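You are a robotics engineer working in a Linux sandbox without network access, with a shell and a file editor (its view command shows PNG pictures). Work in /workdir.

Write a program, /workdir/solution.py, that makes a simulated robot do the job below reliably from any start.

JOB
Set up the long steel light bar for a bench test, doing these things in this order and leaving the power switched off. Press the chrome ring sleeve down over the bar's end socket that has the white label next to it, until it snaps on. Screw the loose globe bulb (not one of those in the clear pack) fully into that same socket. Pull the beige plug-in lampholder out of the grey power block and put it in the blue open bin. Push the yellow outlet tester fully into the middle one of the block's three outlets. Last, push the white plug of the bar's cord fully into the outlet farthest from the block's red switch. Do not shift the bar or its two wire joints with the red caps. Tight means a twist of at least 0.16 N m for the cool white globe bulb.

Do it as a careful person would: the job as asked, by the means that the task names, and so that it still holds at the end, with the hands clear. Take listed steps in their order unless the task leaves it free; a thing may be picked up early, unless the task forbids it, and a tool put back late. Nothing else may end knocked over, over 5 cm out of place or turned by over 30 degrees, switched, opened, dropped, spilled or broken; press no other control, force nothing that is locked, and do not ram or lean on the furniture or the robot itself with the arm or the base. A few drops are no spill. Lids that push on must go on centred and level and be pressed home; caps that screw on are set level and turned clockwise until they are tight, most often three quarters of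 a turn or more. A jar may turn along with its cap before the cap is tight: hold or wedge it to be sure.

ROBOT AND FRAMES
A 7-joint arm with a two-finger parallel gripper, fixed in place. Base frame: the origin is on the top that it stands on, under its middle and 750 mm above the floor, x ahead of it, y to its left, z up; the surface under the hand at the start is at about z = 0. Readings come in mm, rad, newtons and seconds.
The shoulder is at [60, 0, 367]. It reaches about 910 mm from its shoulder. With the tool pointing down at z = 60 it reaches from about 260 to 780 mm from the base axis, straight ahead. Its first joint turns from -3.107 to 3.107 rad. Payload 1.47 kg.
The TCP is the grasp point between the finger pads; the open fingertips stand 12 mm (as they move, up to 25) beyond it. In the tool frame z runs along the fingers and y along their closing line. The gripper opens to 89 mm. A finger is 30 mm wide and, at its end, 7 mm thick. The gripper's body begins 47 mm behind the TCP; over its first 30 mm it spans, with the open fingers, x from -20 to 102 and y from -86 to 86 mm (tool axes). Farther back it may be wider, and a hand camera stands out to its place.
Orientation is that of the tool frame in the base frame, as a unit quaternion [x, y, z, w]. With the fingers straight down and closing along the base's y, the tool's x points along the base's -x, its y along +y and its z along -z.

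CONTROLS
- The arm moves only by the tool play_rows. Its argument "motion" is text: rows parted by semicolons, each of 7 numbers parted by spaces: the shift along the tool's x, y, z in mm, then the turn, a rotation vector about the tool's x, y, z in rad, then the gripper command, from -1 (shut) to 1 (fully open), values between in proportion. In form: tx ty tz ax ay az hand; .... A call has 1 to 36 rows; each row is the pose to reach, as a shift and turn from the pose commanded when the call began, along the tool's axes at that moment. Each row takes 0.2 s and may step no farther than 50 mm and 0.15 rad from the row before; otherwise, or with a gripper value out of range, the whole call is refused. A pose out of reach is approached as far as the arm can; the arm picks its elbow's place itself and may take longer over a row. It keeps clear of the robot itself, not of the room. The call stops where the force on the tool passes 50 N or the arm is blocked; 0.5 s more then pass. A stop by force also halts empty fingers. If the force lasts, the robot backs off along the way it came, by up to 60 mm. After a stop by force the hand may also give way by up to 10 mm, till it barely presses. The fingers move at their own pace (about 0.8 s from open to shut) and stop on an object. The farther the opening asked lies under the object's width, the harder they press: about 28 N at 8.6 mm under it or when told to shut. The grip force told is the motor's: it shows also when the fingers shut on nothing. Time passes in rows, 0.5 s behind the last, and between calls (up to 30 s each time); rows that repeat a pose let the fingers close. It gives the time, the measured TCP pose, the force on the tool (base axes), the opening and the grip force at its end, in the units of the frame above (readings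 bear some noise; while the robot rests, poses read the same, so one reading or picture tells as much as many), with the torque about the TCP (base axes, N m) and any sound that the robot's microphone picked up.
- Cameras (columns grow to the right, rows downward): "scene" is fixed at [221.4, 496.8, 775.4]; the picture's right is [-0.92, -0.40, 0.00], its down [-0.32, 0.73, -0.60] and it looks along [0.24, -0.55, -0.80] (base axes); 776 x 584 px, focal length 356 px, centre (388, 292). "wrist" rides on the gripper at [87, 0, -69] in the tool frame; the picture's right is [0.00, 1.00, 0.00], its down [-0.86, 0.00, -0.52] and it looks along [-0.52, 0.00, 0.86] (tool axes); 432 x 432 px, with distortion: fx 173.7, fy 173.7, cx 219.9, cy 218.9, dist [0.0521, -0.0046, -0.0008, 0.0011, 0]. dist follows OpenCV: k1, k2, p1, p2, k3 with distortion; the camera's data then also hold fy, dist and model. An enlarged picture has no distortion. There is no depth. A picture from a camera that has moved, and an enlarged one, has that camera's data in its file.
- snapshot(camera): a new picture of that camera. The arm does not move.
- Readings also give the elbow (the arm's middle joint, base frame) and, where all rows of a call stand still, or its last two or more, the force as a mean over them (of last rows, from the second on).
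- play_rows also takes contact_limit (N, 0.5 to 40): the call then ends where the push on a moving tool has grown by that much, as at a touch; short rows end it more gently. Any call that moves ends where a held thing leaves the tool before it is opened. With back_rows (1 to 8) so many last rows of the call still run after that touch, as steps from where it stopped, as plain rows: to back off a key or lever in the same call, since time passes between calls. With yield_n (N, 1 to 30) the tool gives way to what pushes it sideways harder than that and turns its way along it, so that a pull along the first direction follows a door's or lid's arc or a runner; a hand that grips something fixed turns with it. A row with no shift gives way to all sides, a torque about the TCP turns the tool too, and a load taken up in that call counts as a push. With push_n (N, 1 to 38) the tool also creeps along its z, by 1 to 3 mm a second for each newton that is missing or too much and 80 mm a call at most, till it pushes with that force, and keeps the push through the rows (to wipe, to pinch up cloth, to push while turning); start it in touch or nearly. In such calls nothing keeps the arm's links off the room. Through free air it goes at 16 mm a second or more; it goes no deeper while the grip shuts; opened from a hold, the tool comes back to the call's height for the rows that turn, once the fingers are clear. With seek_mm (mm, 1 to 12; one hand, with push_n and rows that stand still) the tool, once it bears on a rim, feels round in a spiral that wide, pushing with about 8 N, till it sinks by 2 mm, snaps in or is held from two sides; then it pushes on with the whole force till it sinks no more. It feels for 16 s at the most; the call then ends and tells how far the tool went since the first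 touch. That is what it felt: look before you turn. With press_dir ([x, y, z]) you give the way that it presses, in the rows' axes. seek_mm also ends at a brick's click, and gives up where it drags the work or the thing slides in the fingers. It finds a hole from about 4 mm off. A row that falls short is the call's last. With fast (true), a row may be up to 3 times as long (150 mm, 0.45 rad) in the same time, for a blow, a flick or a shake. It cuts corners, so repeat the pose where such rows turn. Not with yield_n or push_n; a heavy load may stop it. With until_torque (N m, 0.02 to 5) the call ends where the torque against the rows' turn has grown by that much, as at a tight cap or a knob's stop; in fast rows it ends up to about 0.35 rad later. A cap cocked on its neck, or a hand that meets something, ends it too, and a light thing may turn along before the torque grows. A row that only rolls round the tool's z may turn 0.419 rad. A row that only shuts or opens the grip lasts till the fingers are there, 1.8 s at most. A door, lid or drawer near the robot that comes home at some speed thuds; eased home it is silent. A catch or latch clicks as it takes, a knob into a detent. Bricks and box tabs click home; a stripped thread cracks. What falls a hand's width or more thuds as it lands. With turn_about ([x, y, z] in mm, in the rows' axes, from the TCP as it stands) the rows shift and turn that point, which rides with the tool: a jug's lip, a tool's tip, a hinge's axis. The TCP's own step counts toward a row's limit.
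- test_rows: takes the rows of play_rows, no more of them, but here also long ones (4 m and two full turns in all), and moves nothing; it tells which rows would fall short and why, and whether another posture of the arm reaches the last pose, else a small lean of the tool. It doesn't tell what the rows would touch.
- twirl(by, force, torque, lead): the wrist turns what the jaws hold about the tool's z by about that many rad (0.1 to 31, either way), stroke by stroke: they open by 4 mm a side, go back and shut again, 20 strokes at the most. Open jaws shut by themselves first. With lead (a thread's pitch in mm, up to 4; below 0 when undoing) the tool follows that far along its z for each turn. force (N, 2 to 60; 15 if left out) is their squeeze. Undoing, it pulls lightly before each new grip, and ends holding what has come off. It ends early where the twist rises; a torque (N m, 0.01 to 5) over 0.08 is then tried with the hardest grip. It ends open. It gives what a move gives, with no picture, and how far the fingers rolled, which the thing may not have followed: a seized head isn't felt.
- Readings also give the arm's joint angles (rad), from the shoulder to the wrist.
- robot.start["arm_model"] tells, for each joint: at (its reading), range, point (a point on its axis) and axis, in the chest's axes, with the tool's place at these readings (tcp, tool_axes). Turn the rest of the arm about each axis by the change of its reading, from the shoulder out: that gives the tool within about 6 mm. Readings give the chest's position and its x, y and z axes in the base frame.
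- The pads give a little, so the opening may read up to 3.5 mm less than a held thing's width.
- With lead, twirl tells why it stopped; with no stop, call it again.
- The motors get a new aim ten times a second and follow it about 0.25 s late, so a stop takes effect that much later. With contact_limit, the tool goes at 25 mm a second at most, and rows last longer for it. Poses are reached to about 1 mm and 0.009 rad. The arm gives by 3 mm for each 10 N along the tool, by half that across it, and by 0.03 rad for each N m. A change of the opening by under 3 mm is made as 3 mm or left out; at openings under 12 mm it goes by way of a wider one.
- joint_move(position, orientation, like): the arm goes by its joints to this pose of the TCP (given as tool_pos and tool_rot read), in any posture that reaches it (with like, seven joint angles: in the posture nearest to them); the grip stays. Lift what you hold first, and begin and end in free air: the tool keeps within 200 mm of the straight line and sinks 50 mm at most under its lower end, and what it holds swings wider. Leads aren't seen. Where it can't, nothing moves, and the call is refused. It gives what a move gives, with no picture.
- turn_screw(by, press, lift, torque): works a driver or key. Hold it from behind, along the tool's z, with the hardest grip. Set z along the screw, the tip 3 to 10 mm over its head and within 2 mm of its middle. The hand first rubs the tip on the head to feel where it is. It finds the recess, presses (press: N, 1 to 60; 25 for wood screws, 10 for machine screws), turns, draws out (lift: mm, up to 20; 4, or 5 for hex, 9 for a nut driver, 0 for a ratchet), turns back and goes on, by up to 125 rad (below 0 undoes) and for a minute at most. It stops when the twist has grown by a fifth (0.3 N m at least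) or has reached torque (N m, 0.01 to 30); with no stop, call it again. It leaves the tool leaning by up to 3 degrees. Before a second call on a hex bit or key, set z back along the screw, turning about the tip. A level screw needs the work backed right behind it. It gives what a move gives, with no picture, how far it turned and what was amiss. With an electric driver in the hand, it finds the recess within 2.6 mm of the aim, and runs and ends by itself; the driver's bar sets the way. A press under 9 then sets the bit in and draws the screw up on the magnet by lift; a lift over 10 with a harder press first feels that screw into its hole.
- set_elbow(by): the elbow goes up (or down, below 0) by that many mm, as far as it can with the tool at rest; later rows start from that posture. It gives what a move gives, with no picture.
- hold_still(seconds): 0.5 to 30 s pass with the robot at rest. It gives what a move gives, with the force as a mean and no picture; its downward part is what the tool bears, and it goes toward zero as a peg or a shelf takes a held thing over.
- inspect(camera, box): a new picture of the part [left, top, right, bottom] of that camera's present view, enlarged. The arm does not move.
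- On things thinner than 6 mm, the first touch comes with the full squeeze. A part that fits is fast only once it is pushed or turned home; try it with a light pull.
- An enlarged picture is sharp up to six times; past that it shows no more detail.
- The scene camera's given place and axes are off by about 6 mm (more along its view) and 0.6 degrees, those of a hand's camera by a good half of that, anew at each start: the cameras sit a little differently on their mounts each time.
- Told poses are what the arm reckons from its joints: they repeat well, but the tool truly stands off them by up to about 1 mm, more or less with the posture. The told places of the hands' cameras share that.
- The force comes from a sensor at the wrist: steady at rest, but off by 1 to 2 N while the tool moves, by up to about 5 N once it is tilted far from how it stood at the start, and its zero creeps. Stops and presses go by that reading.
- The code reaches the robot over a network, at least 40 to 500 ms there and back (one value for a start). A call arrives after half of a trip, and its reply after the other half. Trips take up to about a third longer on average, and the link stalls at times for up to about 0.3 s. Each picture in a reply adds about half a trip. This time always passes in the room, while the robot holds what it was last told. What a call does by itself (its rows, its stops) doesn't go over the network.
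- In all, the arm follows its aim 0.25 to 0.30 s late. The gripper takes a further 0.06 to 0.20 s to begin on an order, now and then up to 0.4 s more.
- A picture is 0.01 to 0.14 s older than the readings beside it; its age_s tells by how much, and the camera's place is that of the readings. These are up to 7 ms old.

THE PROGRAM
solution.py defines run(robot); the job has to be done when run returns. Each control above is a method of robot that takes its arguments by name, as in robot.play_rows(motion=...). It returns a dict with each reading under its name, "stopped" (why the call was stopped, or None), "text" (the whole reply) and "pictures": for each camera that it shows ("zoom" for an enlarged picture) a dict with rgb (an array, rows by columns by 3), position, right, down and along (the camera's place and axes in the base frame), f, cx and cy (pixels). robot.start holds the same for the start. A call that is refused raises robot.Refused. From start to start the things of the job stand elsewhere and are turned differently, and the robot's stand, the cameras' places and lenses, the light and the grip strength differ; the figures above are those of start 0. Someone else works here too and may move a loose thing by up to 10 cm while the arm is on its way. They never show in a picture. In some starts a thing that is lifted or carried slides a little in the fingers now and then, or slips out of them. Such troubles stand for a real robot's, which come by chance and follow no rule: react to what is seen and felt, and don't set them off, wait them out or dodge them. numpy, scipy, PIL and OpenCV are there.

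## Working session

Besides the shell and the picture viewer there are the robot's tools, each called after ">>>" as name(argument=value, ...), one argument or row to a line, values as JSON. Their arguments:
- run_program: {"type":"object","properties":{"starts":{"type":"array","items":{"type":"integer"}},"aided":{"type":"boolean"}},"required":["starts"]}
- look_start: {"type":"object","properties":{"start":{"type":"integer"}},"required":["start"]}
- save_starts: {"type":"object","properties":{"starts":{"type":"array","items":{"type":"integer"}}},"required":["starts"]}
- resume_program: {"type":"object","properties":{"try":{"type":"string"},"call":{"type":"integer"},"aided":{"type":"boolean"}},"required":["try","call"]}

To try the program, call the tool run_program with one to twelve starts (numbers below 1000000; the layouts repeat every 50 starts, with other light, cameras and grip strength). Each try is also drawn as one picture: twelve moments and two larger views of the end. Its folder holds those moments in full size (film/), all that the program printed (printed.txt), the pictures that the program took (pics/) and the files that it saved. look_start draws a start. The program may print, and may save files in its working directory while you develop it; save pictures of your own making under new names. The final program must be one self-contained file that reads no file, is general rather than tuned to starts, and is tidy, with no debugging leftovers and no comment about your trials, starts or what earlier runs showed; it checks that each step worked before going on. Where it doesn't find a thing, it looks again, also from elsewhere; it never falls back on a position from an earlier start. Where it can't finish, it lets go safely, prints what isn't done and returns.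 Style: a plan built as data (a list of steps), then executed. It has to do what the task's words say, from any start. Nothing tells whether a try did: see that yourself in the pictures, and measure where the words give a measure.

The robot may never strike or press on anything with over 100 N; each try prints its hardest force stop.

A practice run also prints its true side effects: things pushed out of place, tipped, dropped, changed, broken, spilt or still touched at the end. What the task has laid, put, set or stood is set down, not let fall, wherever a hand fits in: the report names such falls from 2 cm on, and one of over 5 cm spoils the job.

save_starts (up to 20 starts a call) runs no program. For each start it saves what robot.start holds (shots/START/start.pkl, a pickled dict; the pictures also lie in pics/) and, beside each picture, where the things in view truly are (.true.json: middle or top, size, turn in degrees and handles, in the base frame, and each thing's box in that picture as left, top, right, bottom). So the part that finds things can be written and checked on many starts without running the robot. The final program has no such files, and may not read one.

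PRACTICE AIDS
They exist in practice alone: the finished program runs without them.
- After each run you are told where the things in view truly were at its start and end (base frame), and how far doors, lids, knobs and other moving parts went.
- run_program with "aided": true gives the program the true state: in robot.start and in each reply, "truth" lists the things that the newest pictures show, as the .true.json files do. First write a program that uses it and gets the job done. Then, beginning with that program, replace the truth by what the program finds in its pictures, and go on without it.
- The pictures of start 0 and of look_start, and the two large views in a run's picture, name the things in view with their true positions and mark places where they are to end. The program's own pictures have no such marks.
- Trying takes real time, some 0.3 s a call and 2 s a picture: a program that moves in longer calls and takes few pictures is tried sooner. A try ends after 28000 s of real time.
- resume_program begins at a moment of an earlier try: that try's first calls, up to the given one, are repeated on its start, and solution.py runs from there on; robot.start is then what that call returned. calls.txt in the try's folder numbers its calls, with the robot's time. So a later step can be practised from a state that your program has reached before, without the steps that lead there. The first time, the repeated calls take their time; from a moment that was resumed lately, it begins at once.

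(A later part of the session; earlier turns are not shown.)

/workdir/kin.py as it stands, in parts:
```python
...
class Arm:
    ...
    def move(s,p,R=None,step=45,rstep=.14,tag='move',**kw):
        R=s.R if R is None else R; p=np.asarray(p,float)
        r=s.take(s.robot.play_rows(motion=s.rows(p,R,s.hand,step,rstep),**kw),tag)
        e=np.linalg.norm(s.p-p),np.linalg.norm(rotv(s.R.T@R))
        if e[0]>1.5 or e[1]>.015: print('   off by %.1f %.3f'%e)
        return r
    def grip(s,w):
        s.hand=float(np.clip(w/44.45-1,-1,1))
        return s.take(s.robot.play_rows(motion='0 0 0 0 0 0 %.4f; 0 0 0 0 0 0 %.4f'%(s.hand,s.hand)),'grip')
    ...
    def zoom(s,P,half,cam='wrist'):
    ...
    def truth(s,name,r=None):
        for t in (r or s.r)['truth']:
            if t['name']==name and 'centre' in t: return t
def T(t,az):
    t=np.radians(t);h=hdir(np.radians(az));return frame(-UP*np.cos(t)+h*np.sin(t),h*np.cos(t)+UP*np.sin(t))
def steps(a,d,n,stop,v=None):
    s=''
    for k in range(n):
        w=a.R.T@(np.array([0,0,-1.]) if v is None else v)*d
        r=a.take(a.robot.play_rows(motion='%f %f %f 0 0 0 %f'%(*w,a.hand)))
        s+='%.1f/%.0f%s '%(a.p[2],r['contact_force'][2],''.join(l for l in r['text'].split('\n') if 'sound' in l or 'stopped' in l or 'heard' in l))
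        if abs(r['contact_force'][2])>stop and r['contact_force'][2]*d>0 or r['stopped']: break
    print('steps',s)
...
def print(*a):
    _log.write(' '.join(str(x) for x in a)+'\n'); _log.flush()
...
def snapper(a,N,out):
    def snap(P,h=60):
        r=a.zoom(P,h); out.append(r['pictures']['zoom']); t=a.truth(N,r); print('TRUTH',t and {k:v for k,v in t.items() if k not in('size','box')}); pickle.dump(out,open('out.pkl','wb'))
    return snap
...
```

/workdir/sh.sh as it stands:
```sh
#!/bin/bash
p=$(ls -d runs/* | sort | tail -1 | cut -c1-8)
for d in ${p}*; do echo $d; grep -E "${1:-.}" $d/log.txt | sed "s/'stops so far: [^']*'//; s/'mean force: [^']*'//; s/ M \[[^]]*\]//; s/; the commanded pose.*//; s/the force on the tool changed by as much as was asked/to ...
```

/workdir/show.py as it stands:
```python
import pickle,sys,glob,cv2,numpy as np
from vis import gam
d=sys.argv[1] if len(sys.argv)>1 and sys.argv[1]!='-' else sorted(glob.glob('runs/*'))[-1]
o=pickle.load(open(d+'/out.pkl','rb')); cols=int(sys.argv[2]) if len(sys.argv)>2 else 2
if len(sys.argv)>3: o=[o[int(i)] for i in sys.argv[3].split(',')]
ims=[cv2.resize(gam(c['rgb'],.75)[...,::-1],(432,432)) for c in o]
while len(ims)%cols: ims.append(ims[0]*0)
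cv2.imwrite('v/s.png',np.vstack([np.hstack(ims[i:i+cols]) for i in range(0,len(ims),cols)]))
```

>>> resume_program(
  try="039_start50",
  call=266,
  aided=true,
)

```text
start 50: the program ran to its end; ended at 477 s after 21 calls; force stops 0; side effects: cord plug is still touched; parts bin is still touched; extension cord is still touched; picture: runs/040_start50/film.png
truly, at the start (base frame, mm): fourth lampholder middle [279.0, 203.0, 17.0], turned to 0.0 degrees (shut -2.0, open 2.0); plug-in lampholder middle [240.0, -295.0, 53.0], turned -90.0 degrees; parts bin top [442.0, -271.0, 4.0], turned -6.0 degrees; outlet tester middle [328.0, -91.0, 14.0], turned -107.0 degrees; middle bench outlet middle [240.0, -245.0, 31.0], turned -90.0 degrees; extension cord plug middle [71.0, 320.0, 8.0], turned -91.0 degrees; left bench outlet middle [240.0, -195.0, 31.0], turned -90.0 degrees; test button middle [250.0, -334.0, 42.0], slid to -0.0 (shut 0.0, open 3.0); power block switch middle [240.0, -392.0, 44.0], turned to -12.0 degrees (shut -12.0, open 12.0); reset button middle [230.0, -334.0, 42.0], slid to -0.0 (shut 0.0, open 3.0); dimmer knob middle [240.0, -463.0, 47.0], turned to 135.0 degrees (shut -135.0, open 135.0); parts bin middle [442.0, -271.0, 38.0], turned -6.0 degrees; cross screwdriver middle [345.0, -475.0, 15.0], turned -84.0 degrees; voltage pen middle [335.0, -250.0, 9.0], turned 99.0 degrees; battery cap middle [324.0, -177.0, 10.0], turned 99.0 degrees; pliers middle [183.0, -499.0, 8.0], turned 88.0 degrees
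truly, at the end (base frame, mm): plug-in lampholder middle [443.0, -271.0, 33.0], turned -96.0 degrees; parts bin top [442.0, -271.0, 4.0], turned -6.0 degrees; outlet tester middle [238.0, -245.0, 60.0], turned -90.0 degrees; middle bench outlet middle [240.0, -245.0, 31.0], turned -90.0 degrees; extension cord plug middle [243.0, -195.0, 53.0], turned -90.0 degrees; left bench outlet middle [240.0, -195.0, 31.0], turned -90.0 degrees; battery cap middle [324.0, -177.0, 10.0], turned 99.0 degrees; voltage pen middle [335.0, -250.0, 9.0], turned 99.0 degrees; voltage pen button middle [338.0, -264.0, 20.0], slid to -0.0 (shut 0.0, open 2.0); test button middle [250.0, -334.0, 42.0], slid to -0.0 (shut 0.0, open 3.0); reset button middle [230.0, -334.0, 42.0], slid to -0.0 (shut 0.0, open 3.0); parts bin middle [442.0, -271.0, 38.0], turned -6.0 degrees; power block switch middle [240.0, -392.0, 44.0], turned to -12.0 degrees (shut -12.0, open 12.0); dimmer knob middle [240.0, -463.0, 47.0], turned to 135.0 degrees (shut -135.0, open 135.0); cross screwdriver middle [345.0, -475.0, 15.0], turned -84.0 degrees; extension cord middle [195.0, 122.0, 15.0]
truly, parts that move: fourth lampholder turns from -2 (shut) to 2 (open) degrees: 0 at the start, -0.2 to 0 on the way, -0.2 at the end; test button slides from 0 (shut) to 3 (open) mm: -0 at the start, -0 to -0 on the way, -0 at the end; power block switch turns from -12 (shut) to 12 (open) degrees: -12 at the start, -12 to -12 on the way, -12 at the end; reset button slides from 0 (shut) to 3 (open) mm: -0 at the start, -0 to -0 on the way, -0 at the end; dimmer knob turns from -135 (shut) to 135 (open) degrees: 135 at the start, 135 to 135 on the way, 135 at the end; third lampholder turns from -2 (shut) to 2 (open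) degrees: 0 at the start, 0 to 0 on the way, 0 at the end; voltage pen button slides from 0 (shut) to 2 (open) mm: -0 at the start, -0 to -0 on the way, -0 at the end
```

```bash
cd /workdir; ./sh.sh "." 330; python show.py - 4; tail -1 runs/040_start50/calls.txt
```

```text
runs/040_start50
move t 453.4 [ 258.7 -194.6   97.2] F [0.1, -0.5, -0.3] w 22.7 28.4 []
   'extension cord plug', 'centre': [239.0, -195.0, 73.0], 'yaw': -90.0, 'tilt': 1, 'foot_top_z': [47.0, 98.0]}
move t 455.7 [ 258.9 -194.7   86.6] F [0.4, -0.5, -0.2] w 22.7 27.8 [, "stopped in row 7: touch
   off by 13.4 0.003
   'extension cord plug', 'centre': [240.0, -195.0, 62.0], 'yaw': -90.0, 'tilt': 1, 'foot_top_z': [37.0, 87.0]}
push10 t 464.4 [ 261.7 -193.1   78.8] F [0.5, -0.6, -0.1] w 23.2 28.4 [, 'the tool went since the first touch: [2.5, 1.6, -6.3]', , 'stopped in row 5: it sank and bears again, or is held from two sides
   'extension cord plug', 'centre': [241.0, -194.0, 55.0], 'yaw': -88.0, 'tilt': 4, 'foot_top_z': [29.0, 81.0]}
steps 78.8/3 78.6/10 78.3/13 77.9/16 77.3/20 76.7/23 76.4/26 75.7/29 75.0/30 74.3/33 72.4/33 72.4/36 69.0/33 69.0/37 
   'extension cord plug', 'centre': [243.0, -195.0, 53.0], 'yaw': -90.0, 'tilt': 9, 'foot_top_z': [28.0, 79.0]}
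287 477.1 s inspect
```

View /workdir/v/s.png

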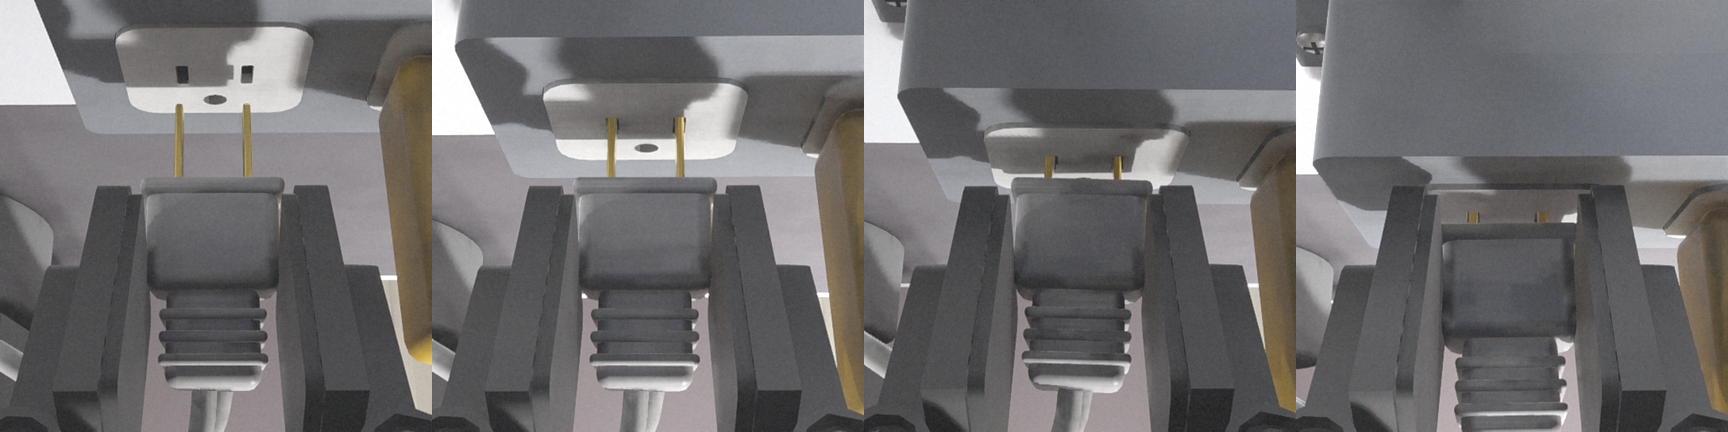

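```bash
cd /workdir; cat kin.py > solution.py; cat >> solution.py <<'E'
BOX=[300,284,600,584]
def run(robot):
    a=Arm(robot); N='extension cord plug'; out=[]; snap=snapper(a,N,out); O=np.zeros(3)
    steps(a,1.5,14,13); snap(a.p+30*a.R[:,2],50)
    a.move(a.p+[0,0,3]); a.grip(30); snap(a.p+30*a.R[:,2],50)
    t=a.truth(N,a.zoom(a.p,60)); c=np.array(t['centre'])
    corner=a.p+24.9*a.R[:,2]+15*a.R[:,0]; print('corner',corner)
    a.move(a.p+[0,0,c[2]+12-corner[2]]); a.move(a.p+[c[0]+2-corner[0],0,0]); a.grip(0); snap(a.p+30*a.R[:,2],50)
    steps(a,1.5,22,44); snap(a.p+30*a.R[:,2],50)
E
```

```text
(no output)
```

>>> resume_program(
  try="040_start50",
  call=270,
  aided=true,
)

```text
start 50: the program ran to its end; ended at 481 s after 31 calls; force stops 0; side effects: cord plug is still touched; extension cord is still touched; picture: runs/041_start50/film.png
truly, at the start (base frame, mm): fourth lampholder middle [279.0, 203.0, 17.0], turned to 0.0 degrees (shut -2.0, open 2.0); plug-in lampholder middle [240.0, -295.0, 53.0], turned -90.0 degrees; parts bin top [442.0, -271.0, 4.0], turned -6.0 degrees; outlet tester middle [328.0, -91.0, 14.0], turned -107.0 degrees; middle bench outlet middle [240.0, -245.0, 31.0], turned -90.0 degrees; extension cord plug middle [71.0, 320.0, 8.0], turned -91.0 degrees; left bench outlet middle [240.0, -195.0, 31.0], turned -90.0 degrees; test button middle [250.0, -334.0, 42.0], slid to -0.0 (shut 0.0, open 3.0); power block switch middle [240.0, -392.0, 44.0], turned to -12.0 degrees (shut -12.0, open 12.0); reset button middle [230.0, -334.0, 42.0], slid to -0.0 (shut 0.0, open 3.0); dimmer knob middle [240.0, -463.0, 47.0], turned to 135.0 degrees (shut -135.0, open 135.0); parts bin middle [442.0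, -271.0, 38.0], turned -6.0 degrees; cross screwdriver middle [345.0, -475.0, 15.0], turned -84.0 degrees; voltage pen middle [335.0, -250.0, 9.0], turned 99.0 degrees; battery cap middle [324.0, -177.0, 10.0], turned 99.0 degrees; pliers middle [183.0, -499.0, 8.0], turned 88.0 degrees
truly, at the end (base frame, mm): plug-in lampholder middle [443.0, -271.0, 33.0], turned -96.0 degrees; parts bin top [442.0, -271.0, 4.0], turned -6.0 degrees; outlet tester middle [238.0, -245.0, 60.0], turned -90.0 degrees; middle bench outlet middle [240.0, -245.0, 31.0], turned -90.0 degrees; extension cord plug middle [239.0, -195.0, 50.0], turned -90.0 degrees; left bench outlet middle [240.0, -195.0, 31.0], turned -90.0 degrees; battery cap middle [324.0, -177.0, 10.0], turned 99.0 degrees; voltage pen middle [335.0, -250.0, 9.0], turned 99.0 degrees; voltage pen button middle [338.0, -264.0, 20.0], slid to -0.0 (shut 0.0, open 2.0); test button middle [250.0, -334.0, 42.0], slid to -0.0 (shut 0.0, open 3.0); reset button middle [230.0, -334.0, 42.0], slid to -0.0 (shut 0.0, open 3.0); power block switch middle [240.0, -392.0, 44.0], turned to -12.0 degrees (shut -12.0, open 12.0); parts bin middle [442.0, -271.0, 38.0], turned -6.0 degrees; dimmer knob middle [240.0, -463.0, 47.0], turned to 135.0 degrees (shut -135.0, open 135.0); extension cord middle [191.0, 121.0, 20.0]; pliers middle [183.0, -499.0, 8.0], turned 88.0 degrees
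truly, parts that move: fourth lampholder turns from -2 (shut) to 2 (open) degrees: 0 at the start, 0 to 0 on the way, 0 at the end; test button slides from 0 (shut) to 3 (open) mm: -0 at the start, -0 to -0 on the way, -0 at the end; power block switch turns from -12 (shut) to 12 (open) degrees: -12 at the start, -12 to -12 on the way, -12 at the end; reset button slides from 0 (shut) to 3 (open) mm: -0 at the start, -0 to -0 on the way, -0 at the end; dimmer knob turns from -135 (shut) to 135 (open) degrees: 135 at the start, 135 to 135 on the way, 135 at the end; voltage pen button slides from 0 (shut) to 2 (open) mm: -0 at the start, -0 to -0 on the way, -0 at the end
```

```bash
cd /workdir; ./sh.sh "." 330; python show.py - 4; tail -1 runs/041_start50/calls.txt
```

```text
runs/041_start50
steps 85.9/2 85.4/5 84.7/8 83.7/11 81.3/6 80.2/7 79.8/12 79.3/15 
   'extension cord plug', 'centre': [240.0, -195.0, 55.0], 'yaw': -90.0, 'tilt': 1, 'foot_top_z': [30.0, 80.0]}
move t 464.1 [ 259.5 -194.6   79.4] F [0.8, -0.2, 6.7] w 22.7 27.9 []
   off by 2.9 0.004
grip t 465.8 [ 259.4 -194.6   79.4] F [0.1, -0.7, 0.1] w 30.0 0.0 [, ]
   'extension cord plug', 'centre': [240.0, -195.0, 55.0], 'yaw': -90.0, 'tilt': 1, 'foot_top_z': [30.0, 80.0]}
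corner [ 258.37 -194.61   50.35]
move t 467.0 [ 258.6 -194.8   93.9] F [0.2, -0.8, -1.4] w 30.0 0.1 []
   off by 2.3 0.003
move t 467.9 [ 243.4 -195.2   93.5] F [2.9, -2.1, -1.6] w 29.7 0.0 []
grip t 469.4 [ 242.1 -194.    94.8] F [-0.6, -1.1, 2.7] w 15.7 27.8 [, ]
   'extension cord plug', 'centre': [237.0, -195.0, 55.0], 'yaw': -90.0, 'tilt': 10, 'foot_top_z': [29.0, 81.0]}
steps 94.8/7 94.7/14 94.4/17 94.3/20 94.0/24 93.6/30 93.3/33 93.2/37 89.9/31heard: snap 89.9/34 89.8/40 89.5/43 89.4/47 
   'extension cord plug', 'centre': [239.0, -195.0, 50.0], 'yaw': -90.0, 'tilt': 5, 'foot_top_z': [24.0, 75.0]}
301 481.1 s inspect
```

View /workdir/v/s.png

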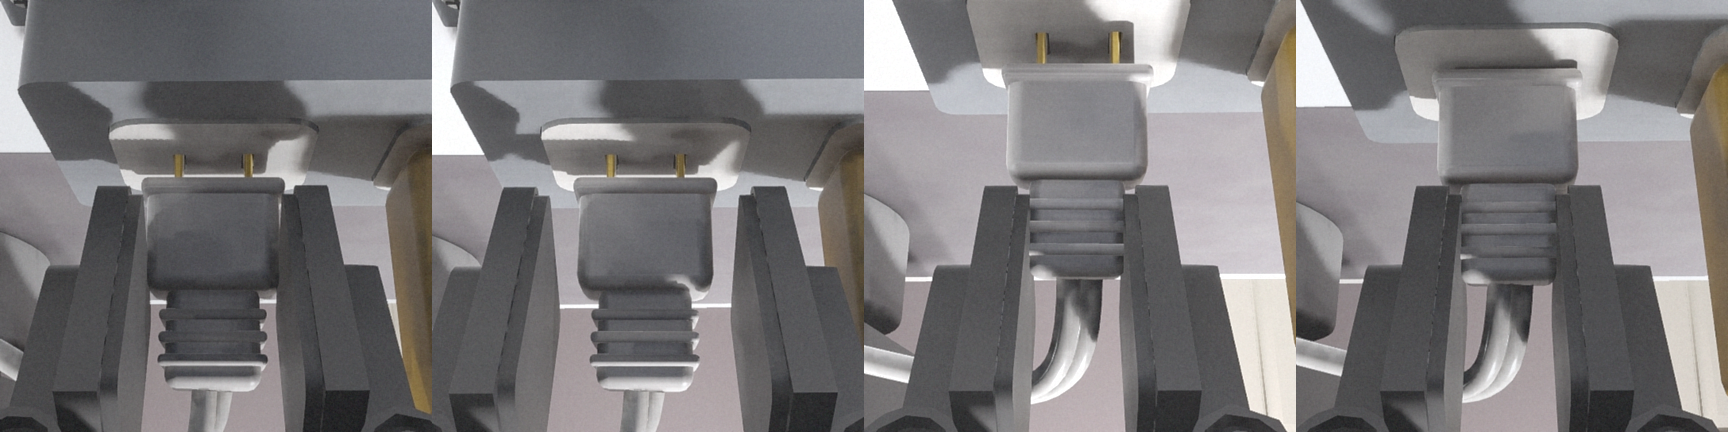

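```bash
cd /workdir; sed -n '278,283p' runs/041_start50/calls.txt; cat kin.py > solution.py; cat >> solution.py <<'E'
BOX=[300,284,600,584]
def run(robot):
    a=Arm(robot); N='extension cord plug'; out=[]; snap=snapper(a,N,out); O=np.zeros(3)
    a.grip(34); a.move(a.p-60*a.R[:,2]); snap([240,-195,60],50)
    R=T(0,-90); a.move([240,-195,170],R); a.grip(30); snap([240,-195,70],60); a.move([240,-195,80+25+3],step=10,contact_limit=3); a.grip(0); snap([240,-195,70],60)
    steps(a,1.5,22,42); snap([240,-195,70],60); a.move(a.p+[0,0,8]); a.grip(30); a.move(a.p+[0,0,60]); snap([240,-195,60],50)
E
```

```text
278 463.0 s play_rows
279 463.1 s inspect
280 464.1 s play_rows
281 465.8 s play_rows
282 465.9 s inspect
283 466.1 s inspect
```

>>> resume_program(
  try="041_start50",
  call=280,
  aided=true,
)

```text
start 50: the program ran to its end; ended at 493 s after 27 calls; force stops 0; side effects: extension cord is still touched; picture: runs/042_start50/film.png
truly, at the start (base frame, mm): fourth lampholder middle [279.0, 203.0, 17.0], turned to 0.0 degrees (shut -2.0, open 2.0); plug-in lampholder middle [240.0, -295.0, 53.0], turned -90.0 degrees; parts bin top [442.0, -271.0, 4.0], turned -6.0 degrees; outlet tester middle [328.0, -91.0, 14.0], turned -107.0 degrees; middle bench outlet middle [240.0, -245.0, 31.0], turned -90.0 degrees; extension cord plug middle [71.0, 320.0, 8.0], turned -91.0 degrees; left bench outlet middle [240.0, -195.0, 31.0], turned -90.0 degrees; test button middle [250.0, -334.0, 42.0], slid to -0.0 (shut 0.0, open 3.0); power block switch middle [240.0, -392.0, 44.0], turned to -12.0 degrees (shut -12.0, open 12.0); reset button middle [230.0, -334.0, 42.0], slid to -0.0 (shut 0.0, open 3.0); dimmer knob middle [240.0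, -463.0, 47.0], turned to 135.0 degrees (shut -135.0, open 135.0); parts bin middle [442.0, -271.0, 38.0], turned -6.0 degrees; cross screwdriver middle [345.0, -475.0, 15.0], turned -84.0 degrees; voltage pen middle [335.0, -250.0, 9.0], turned 99.0 degrees; battery cap middle [324.0, -177.0, 10.0], turned 99.0 degrees; pliers middle [183.0, -499.0, 8.0], turned 88.0 degrees
truly, at the end (base frame, mm): fourth lampholder middle [280.0, 202.0, 17.0], turned to -0.2 degrees (shut -2.0, open 2.0); plug-in lampholder middle [443.0, -271.0, 33.0], turned -96.0 degrees; parts bin top [442.0, -271.0, 4.0], turned -6.0 degrees; outlet tester middle [238.0, -245.0, 60.0], turned -90.0 degrees; middle bench outlet middle [240.0, -245.0, 31.0], turned -90.0 degrees; extension cord plug middle [242.0, -196.0, 50.0], turned -90.0 degrees; left bench outlet middle [240.0, -195.0, 31.0], turned -90.0 degrees; battery cap middle [324.0, -177.0, 10.0], turned 99.0 degrees; test button middle [250.0, -334.0, 42.0], slid to -0.0 (shut 0.0, open 3.0); reset button middle [230.0, -334.0, 42.0], slid to -0.0 (shut 0.0, open 3.0); voltage pen button middle [338.0, -264.0, 20.0], slid to -0.0 (shut 0.0, open 2.0); voltage pen middle [335.0, -250.0, 9.0], turned 99.0 degrees; parts bin middle [442.0, -271.0, 38.0], turned -6.0 degrees; cross screwdriver middle [345.0, -475.0, 15.0], turned -84.0 degrees; extension cord middle [195.0, 122.0, 15.0]; parts dish middle [590.0, -205.0, 21.0], turned -90.0 degrees
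truly, parts that move: fourth lampholder turns from -2 (shut) to 2 (open) degrees: 0 at the start, -0.2 to 0 on the way, -0.2 at the end; test button slides from 0 (shut) to 3 (open) mm: -0 at the start, -0 to -0 on the way, -0 at the end; power block switch turns from -12 (shut) to 12 (open) degrees: -12 at the start, -12 to -12 on the way, -12 at the end; reset button slides from 0 (shut) to 3 (open) mm: -0 at the start, -0 to -0 on the way, -0 at the end; dimmer knob turns from -135 (shut) to 135 (open) degrees: 135 at the start, 135 to 135 on the way, 135 at the end; voltage pen button slides from 0 (shut) to 2 (open) mm: -0 at the start, -0 to -0 on the way, -0 at the end
```

```bash
cd /workdir; ./sh.sh "." 330; python show.py - 5
```

```text
runs/042_start50
grip t 465.9 [ 259.3 -194.5   79.3] F [-0.1, -0.6, 0.2] w 34.0 0.1 [, ]
move t 467.0 [ 291.5 -194.9  128.5] F [0.3, -0.6, 0.0] w 34.0 0.0 []
   'extension cord plug', 'centre': [240.0, -195.0, 55.0], 'yaw': -90.0, 'tilt': 1, 'foot_top_z': [30.0, 80.0]}
move t 470.3 [ 239.1 -194.7  169.3] F [0.2, -0.7, 0.0] w 34.0 0.0 []
grip t 471.4 [ 239.2 -194.8  169.4] F [0.1, -0.3, 0.0] w 30.0 0.1 [, ]
   'extension cord plug', 'centre': [240.0, -195.0, 55.0], 'yaw': -90.0, 'tilt': 1, 'foot_top_z': [30.0, 80.0]}
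move t 474.7 [ 239.9 -195.1  107.9] F [0.0, -0.5, 0.2] w 30.0 0.0 []
grip t 476.2 [ 239.9 -195.   107.8] F [0.3, -0.5, 0.4] w 4.3 28.2 [, ]
   'extension cord plug', 'centre': [241.0, -195.0, 55.0], 'yaw': -90.0, 'tilt': 0, 'foot_top_z': [30.0, 80.0]}
steps 107.4/2 106.7/5 106.1/8 105.6/10 104.8/13 104.4/17 104.1/20 103.8/24 102.6/21 100.2/22heard: snap 100.1/28 99.8/38 99.5/46 
   'extension cord plug', 'centre': [242.0, -196.0, 50.0], 'yaw': -90.0, 'tilt': 5, 'foot_top_z': [24.0, 76.0]}
move t 488.9 [ 243.1 -196.8  100.5] F [1.0, -0.4, 11.1] w 4.3 28.4 []
   off by 7.1 0.013
grip t 491.7 [ 243.3 -196.8  102.4] F [-0.2, -0.5, 0.1] w 30.5 0.1 [, ]
move t 492.8 [ 240.3 -195.   156.7] F [0.1, -0.2, 0.2] w 30.5 0.1 []
   off by 6.7 0.007
   'extension cord plug', 'centre': [242.0, -196.0, 50.0], 'yaw': -90.0, 'tilt': 5, 'foot_top_z': [24.0, 76.0]}
```

View /workdir/v/s.png

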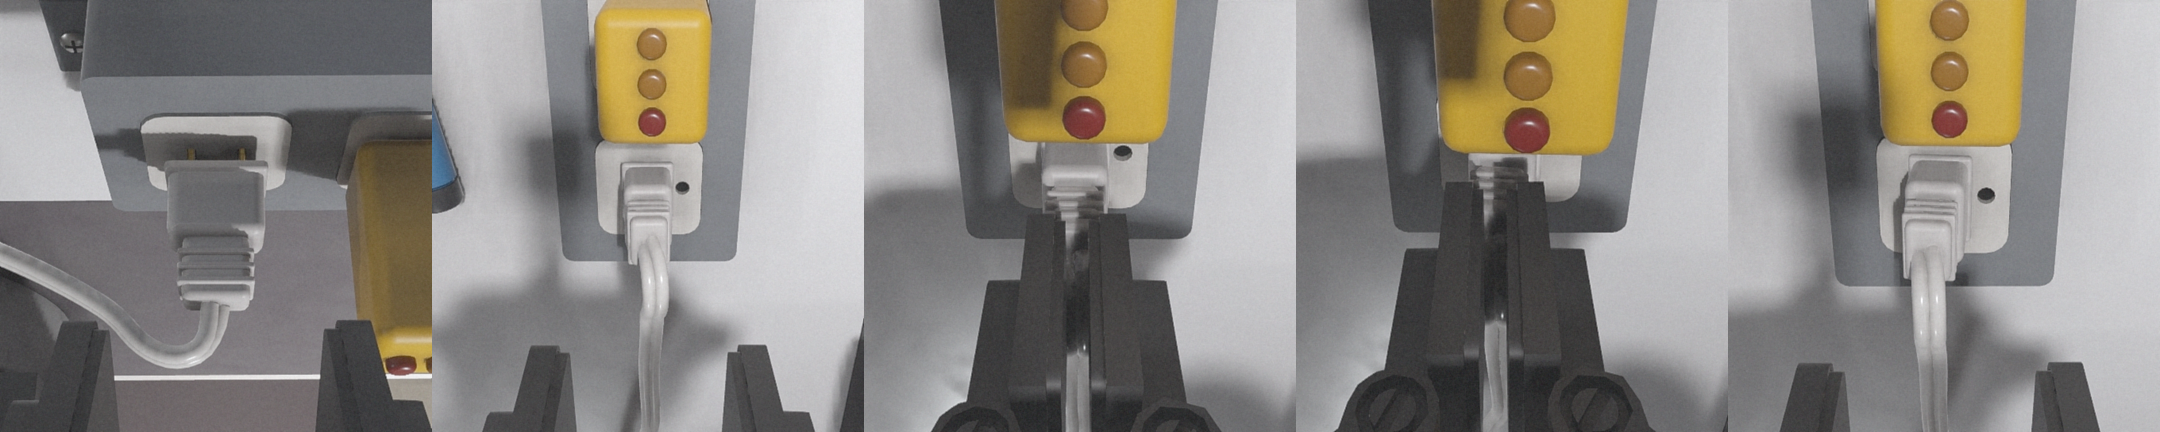

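```bash
cd /workdir; cat runs/0[123]*/log.txt runs/04*/log.txt 2>/dev/null | grep -o '"stopped[^"]*"\|.stopped[^]]*' | sed 's/[0-9.]\+/N/g' | cut -c1-330 | sort | uniq -c | sort -rn | head -8; python - <<'E'
import pickle,cv2,numpy as np
from vis import gam
ims=[]
for d,idx in (('004_start0',None),('005_start14',None)):
    o=pickle.load(open(f'runs/{d}/out.pkl','rb'))
    print(d,type(o),len(o), type(o[0]) if isinstance(o,list) else list(o)[:30])
E
```

```text
     76 "stopped in row N: the force on the tool changed by as much as was asked; the commanded pose now lies on the row's line, as far along as the tool got"
      3 'stopped: the force on the tool passed its limit at N N (the readings are from after the stop); the commanded pose is now the measured one'
      2 'stopped in row N: it sank and bears again, or is held from two sides; the commanded pose is now the measured one'
      1 'stopped: the twist at the wrist rose to the torque asked for'
      1 'stopped', 'text', 'time', 'tool_pos', 'tool_rot', 'contact_force', 'mean force', 'moment', 'gripper_width', 'finger_force', 'joint angles', 'elbow', 'chest position', 'chest axes', 'stops so far', 'fingers rolled', 'strokes', 'truth', 'pictures'
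      1 'stopped in row N: the force on the tool passed its limit at N N (the readings are from after the stop); the commanded pose is now the measured one'
004_start0 <class 'dict'> 8 ['block', 'tester', 'bulb', 'socket', 'socket2', 'sleeve', 'sleeve2', 'plug']
005_start14 <class 'dict'> 8 ['cord', 'cord2', 'w', 'g1', 'g2', 'g3', 'g4', 's']
```

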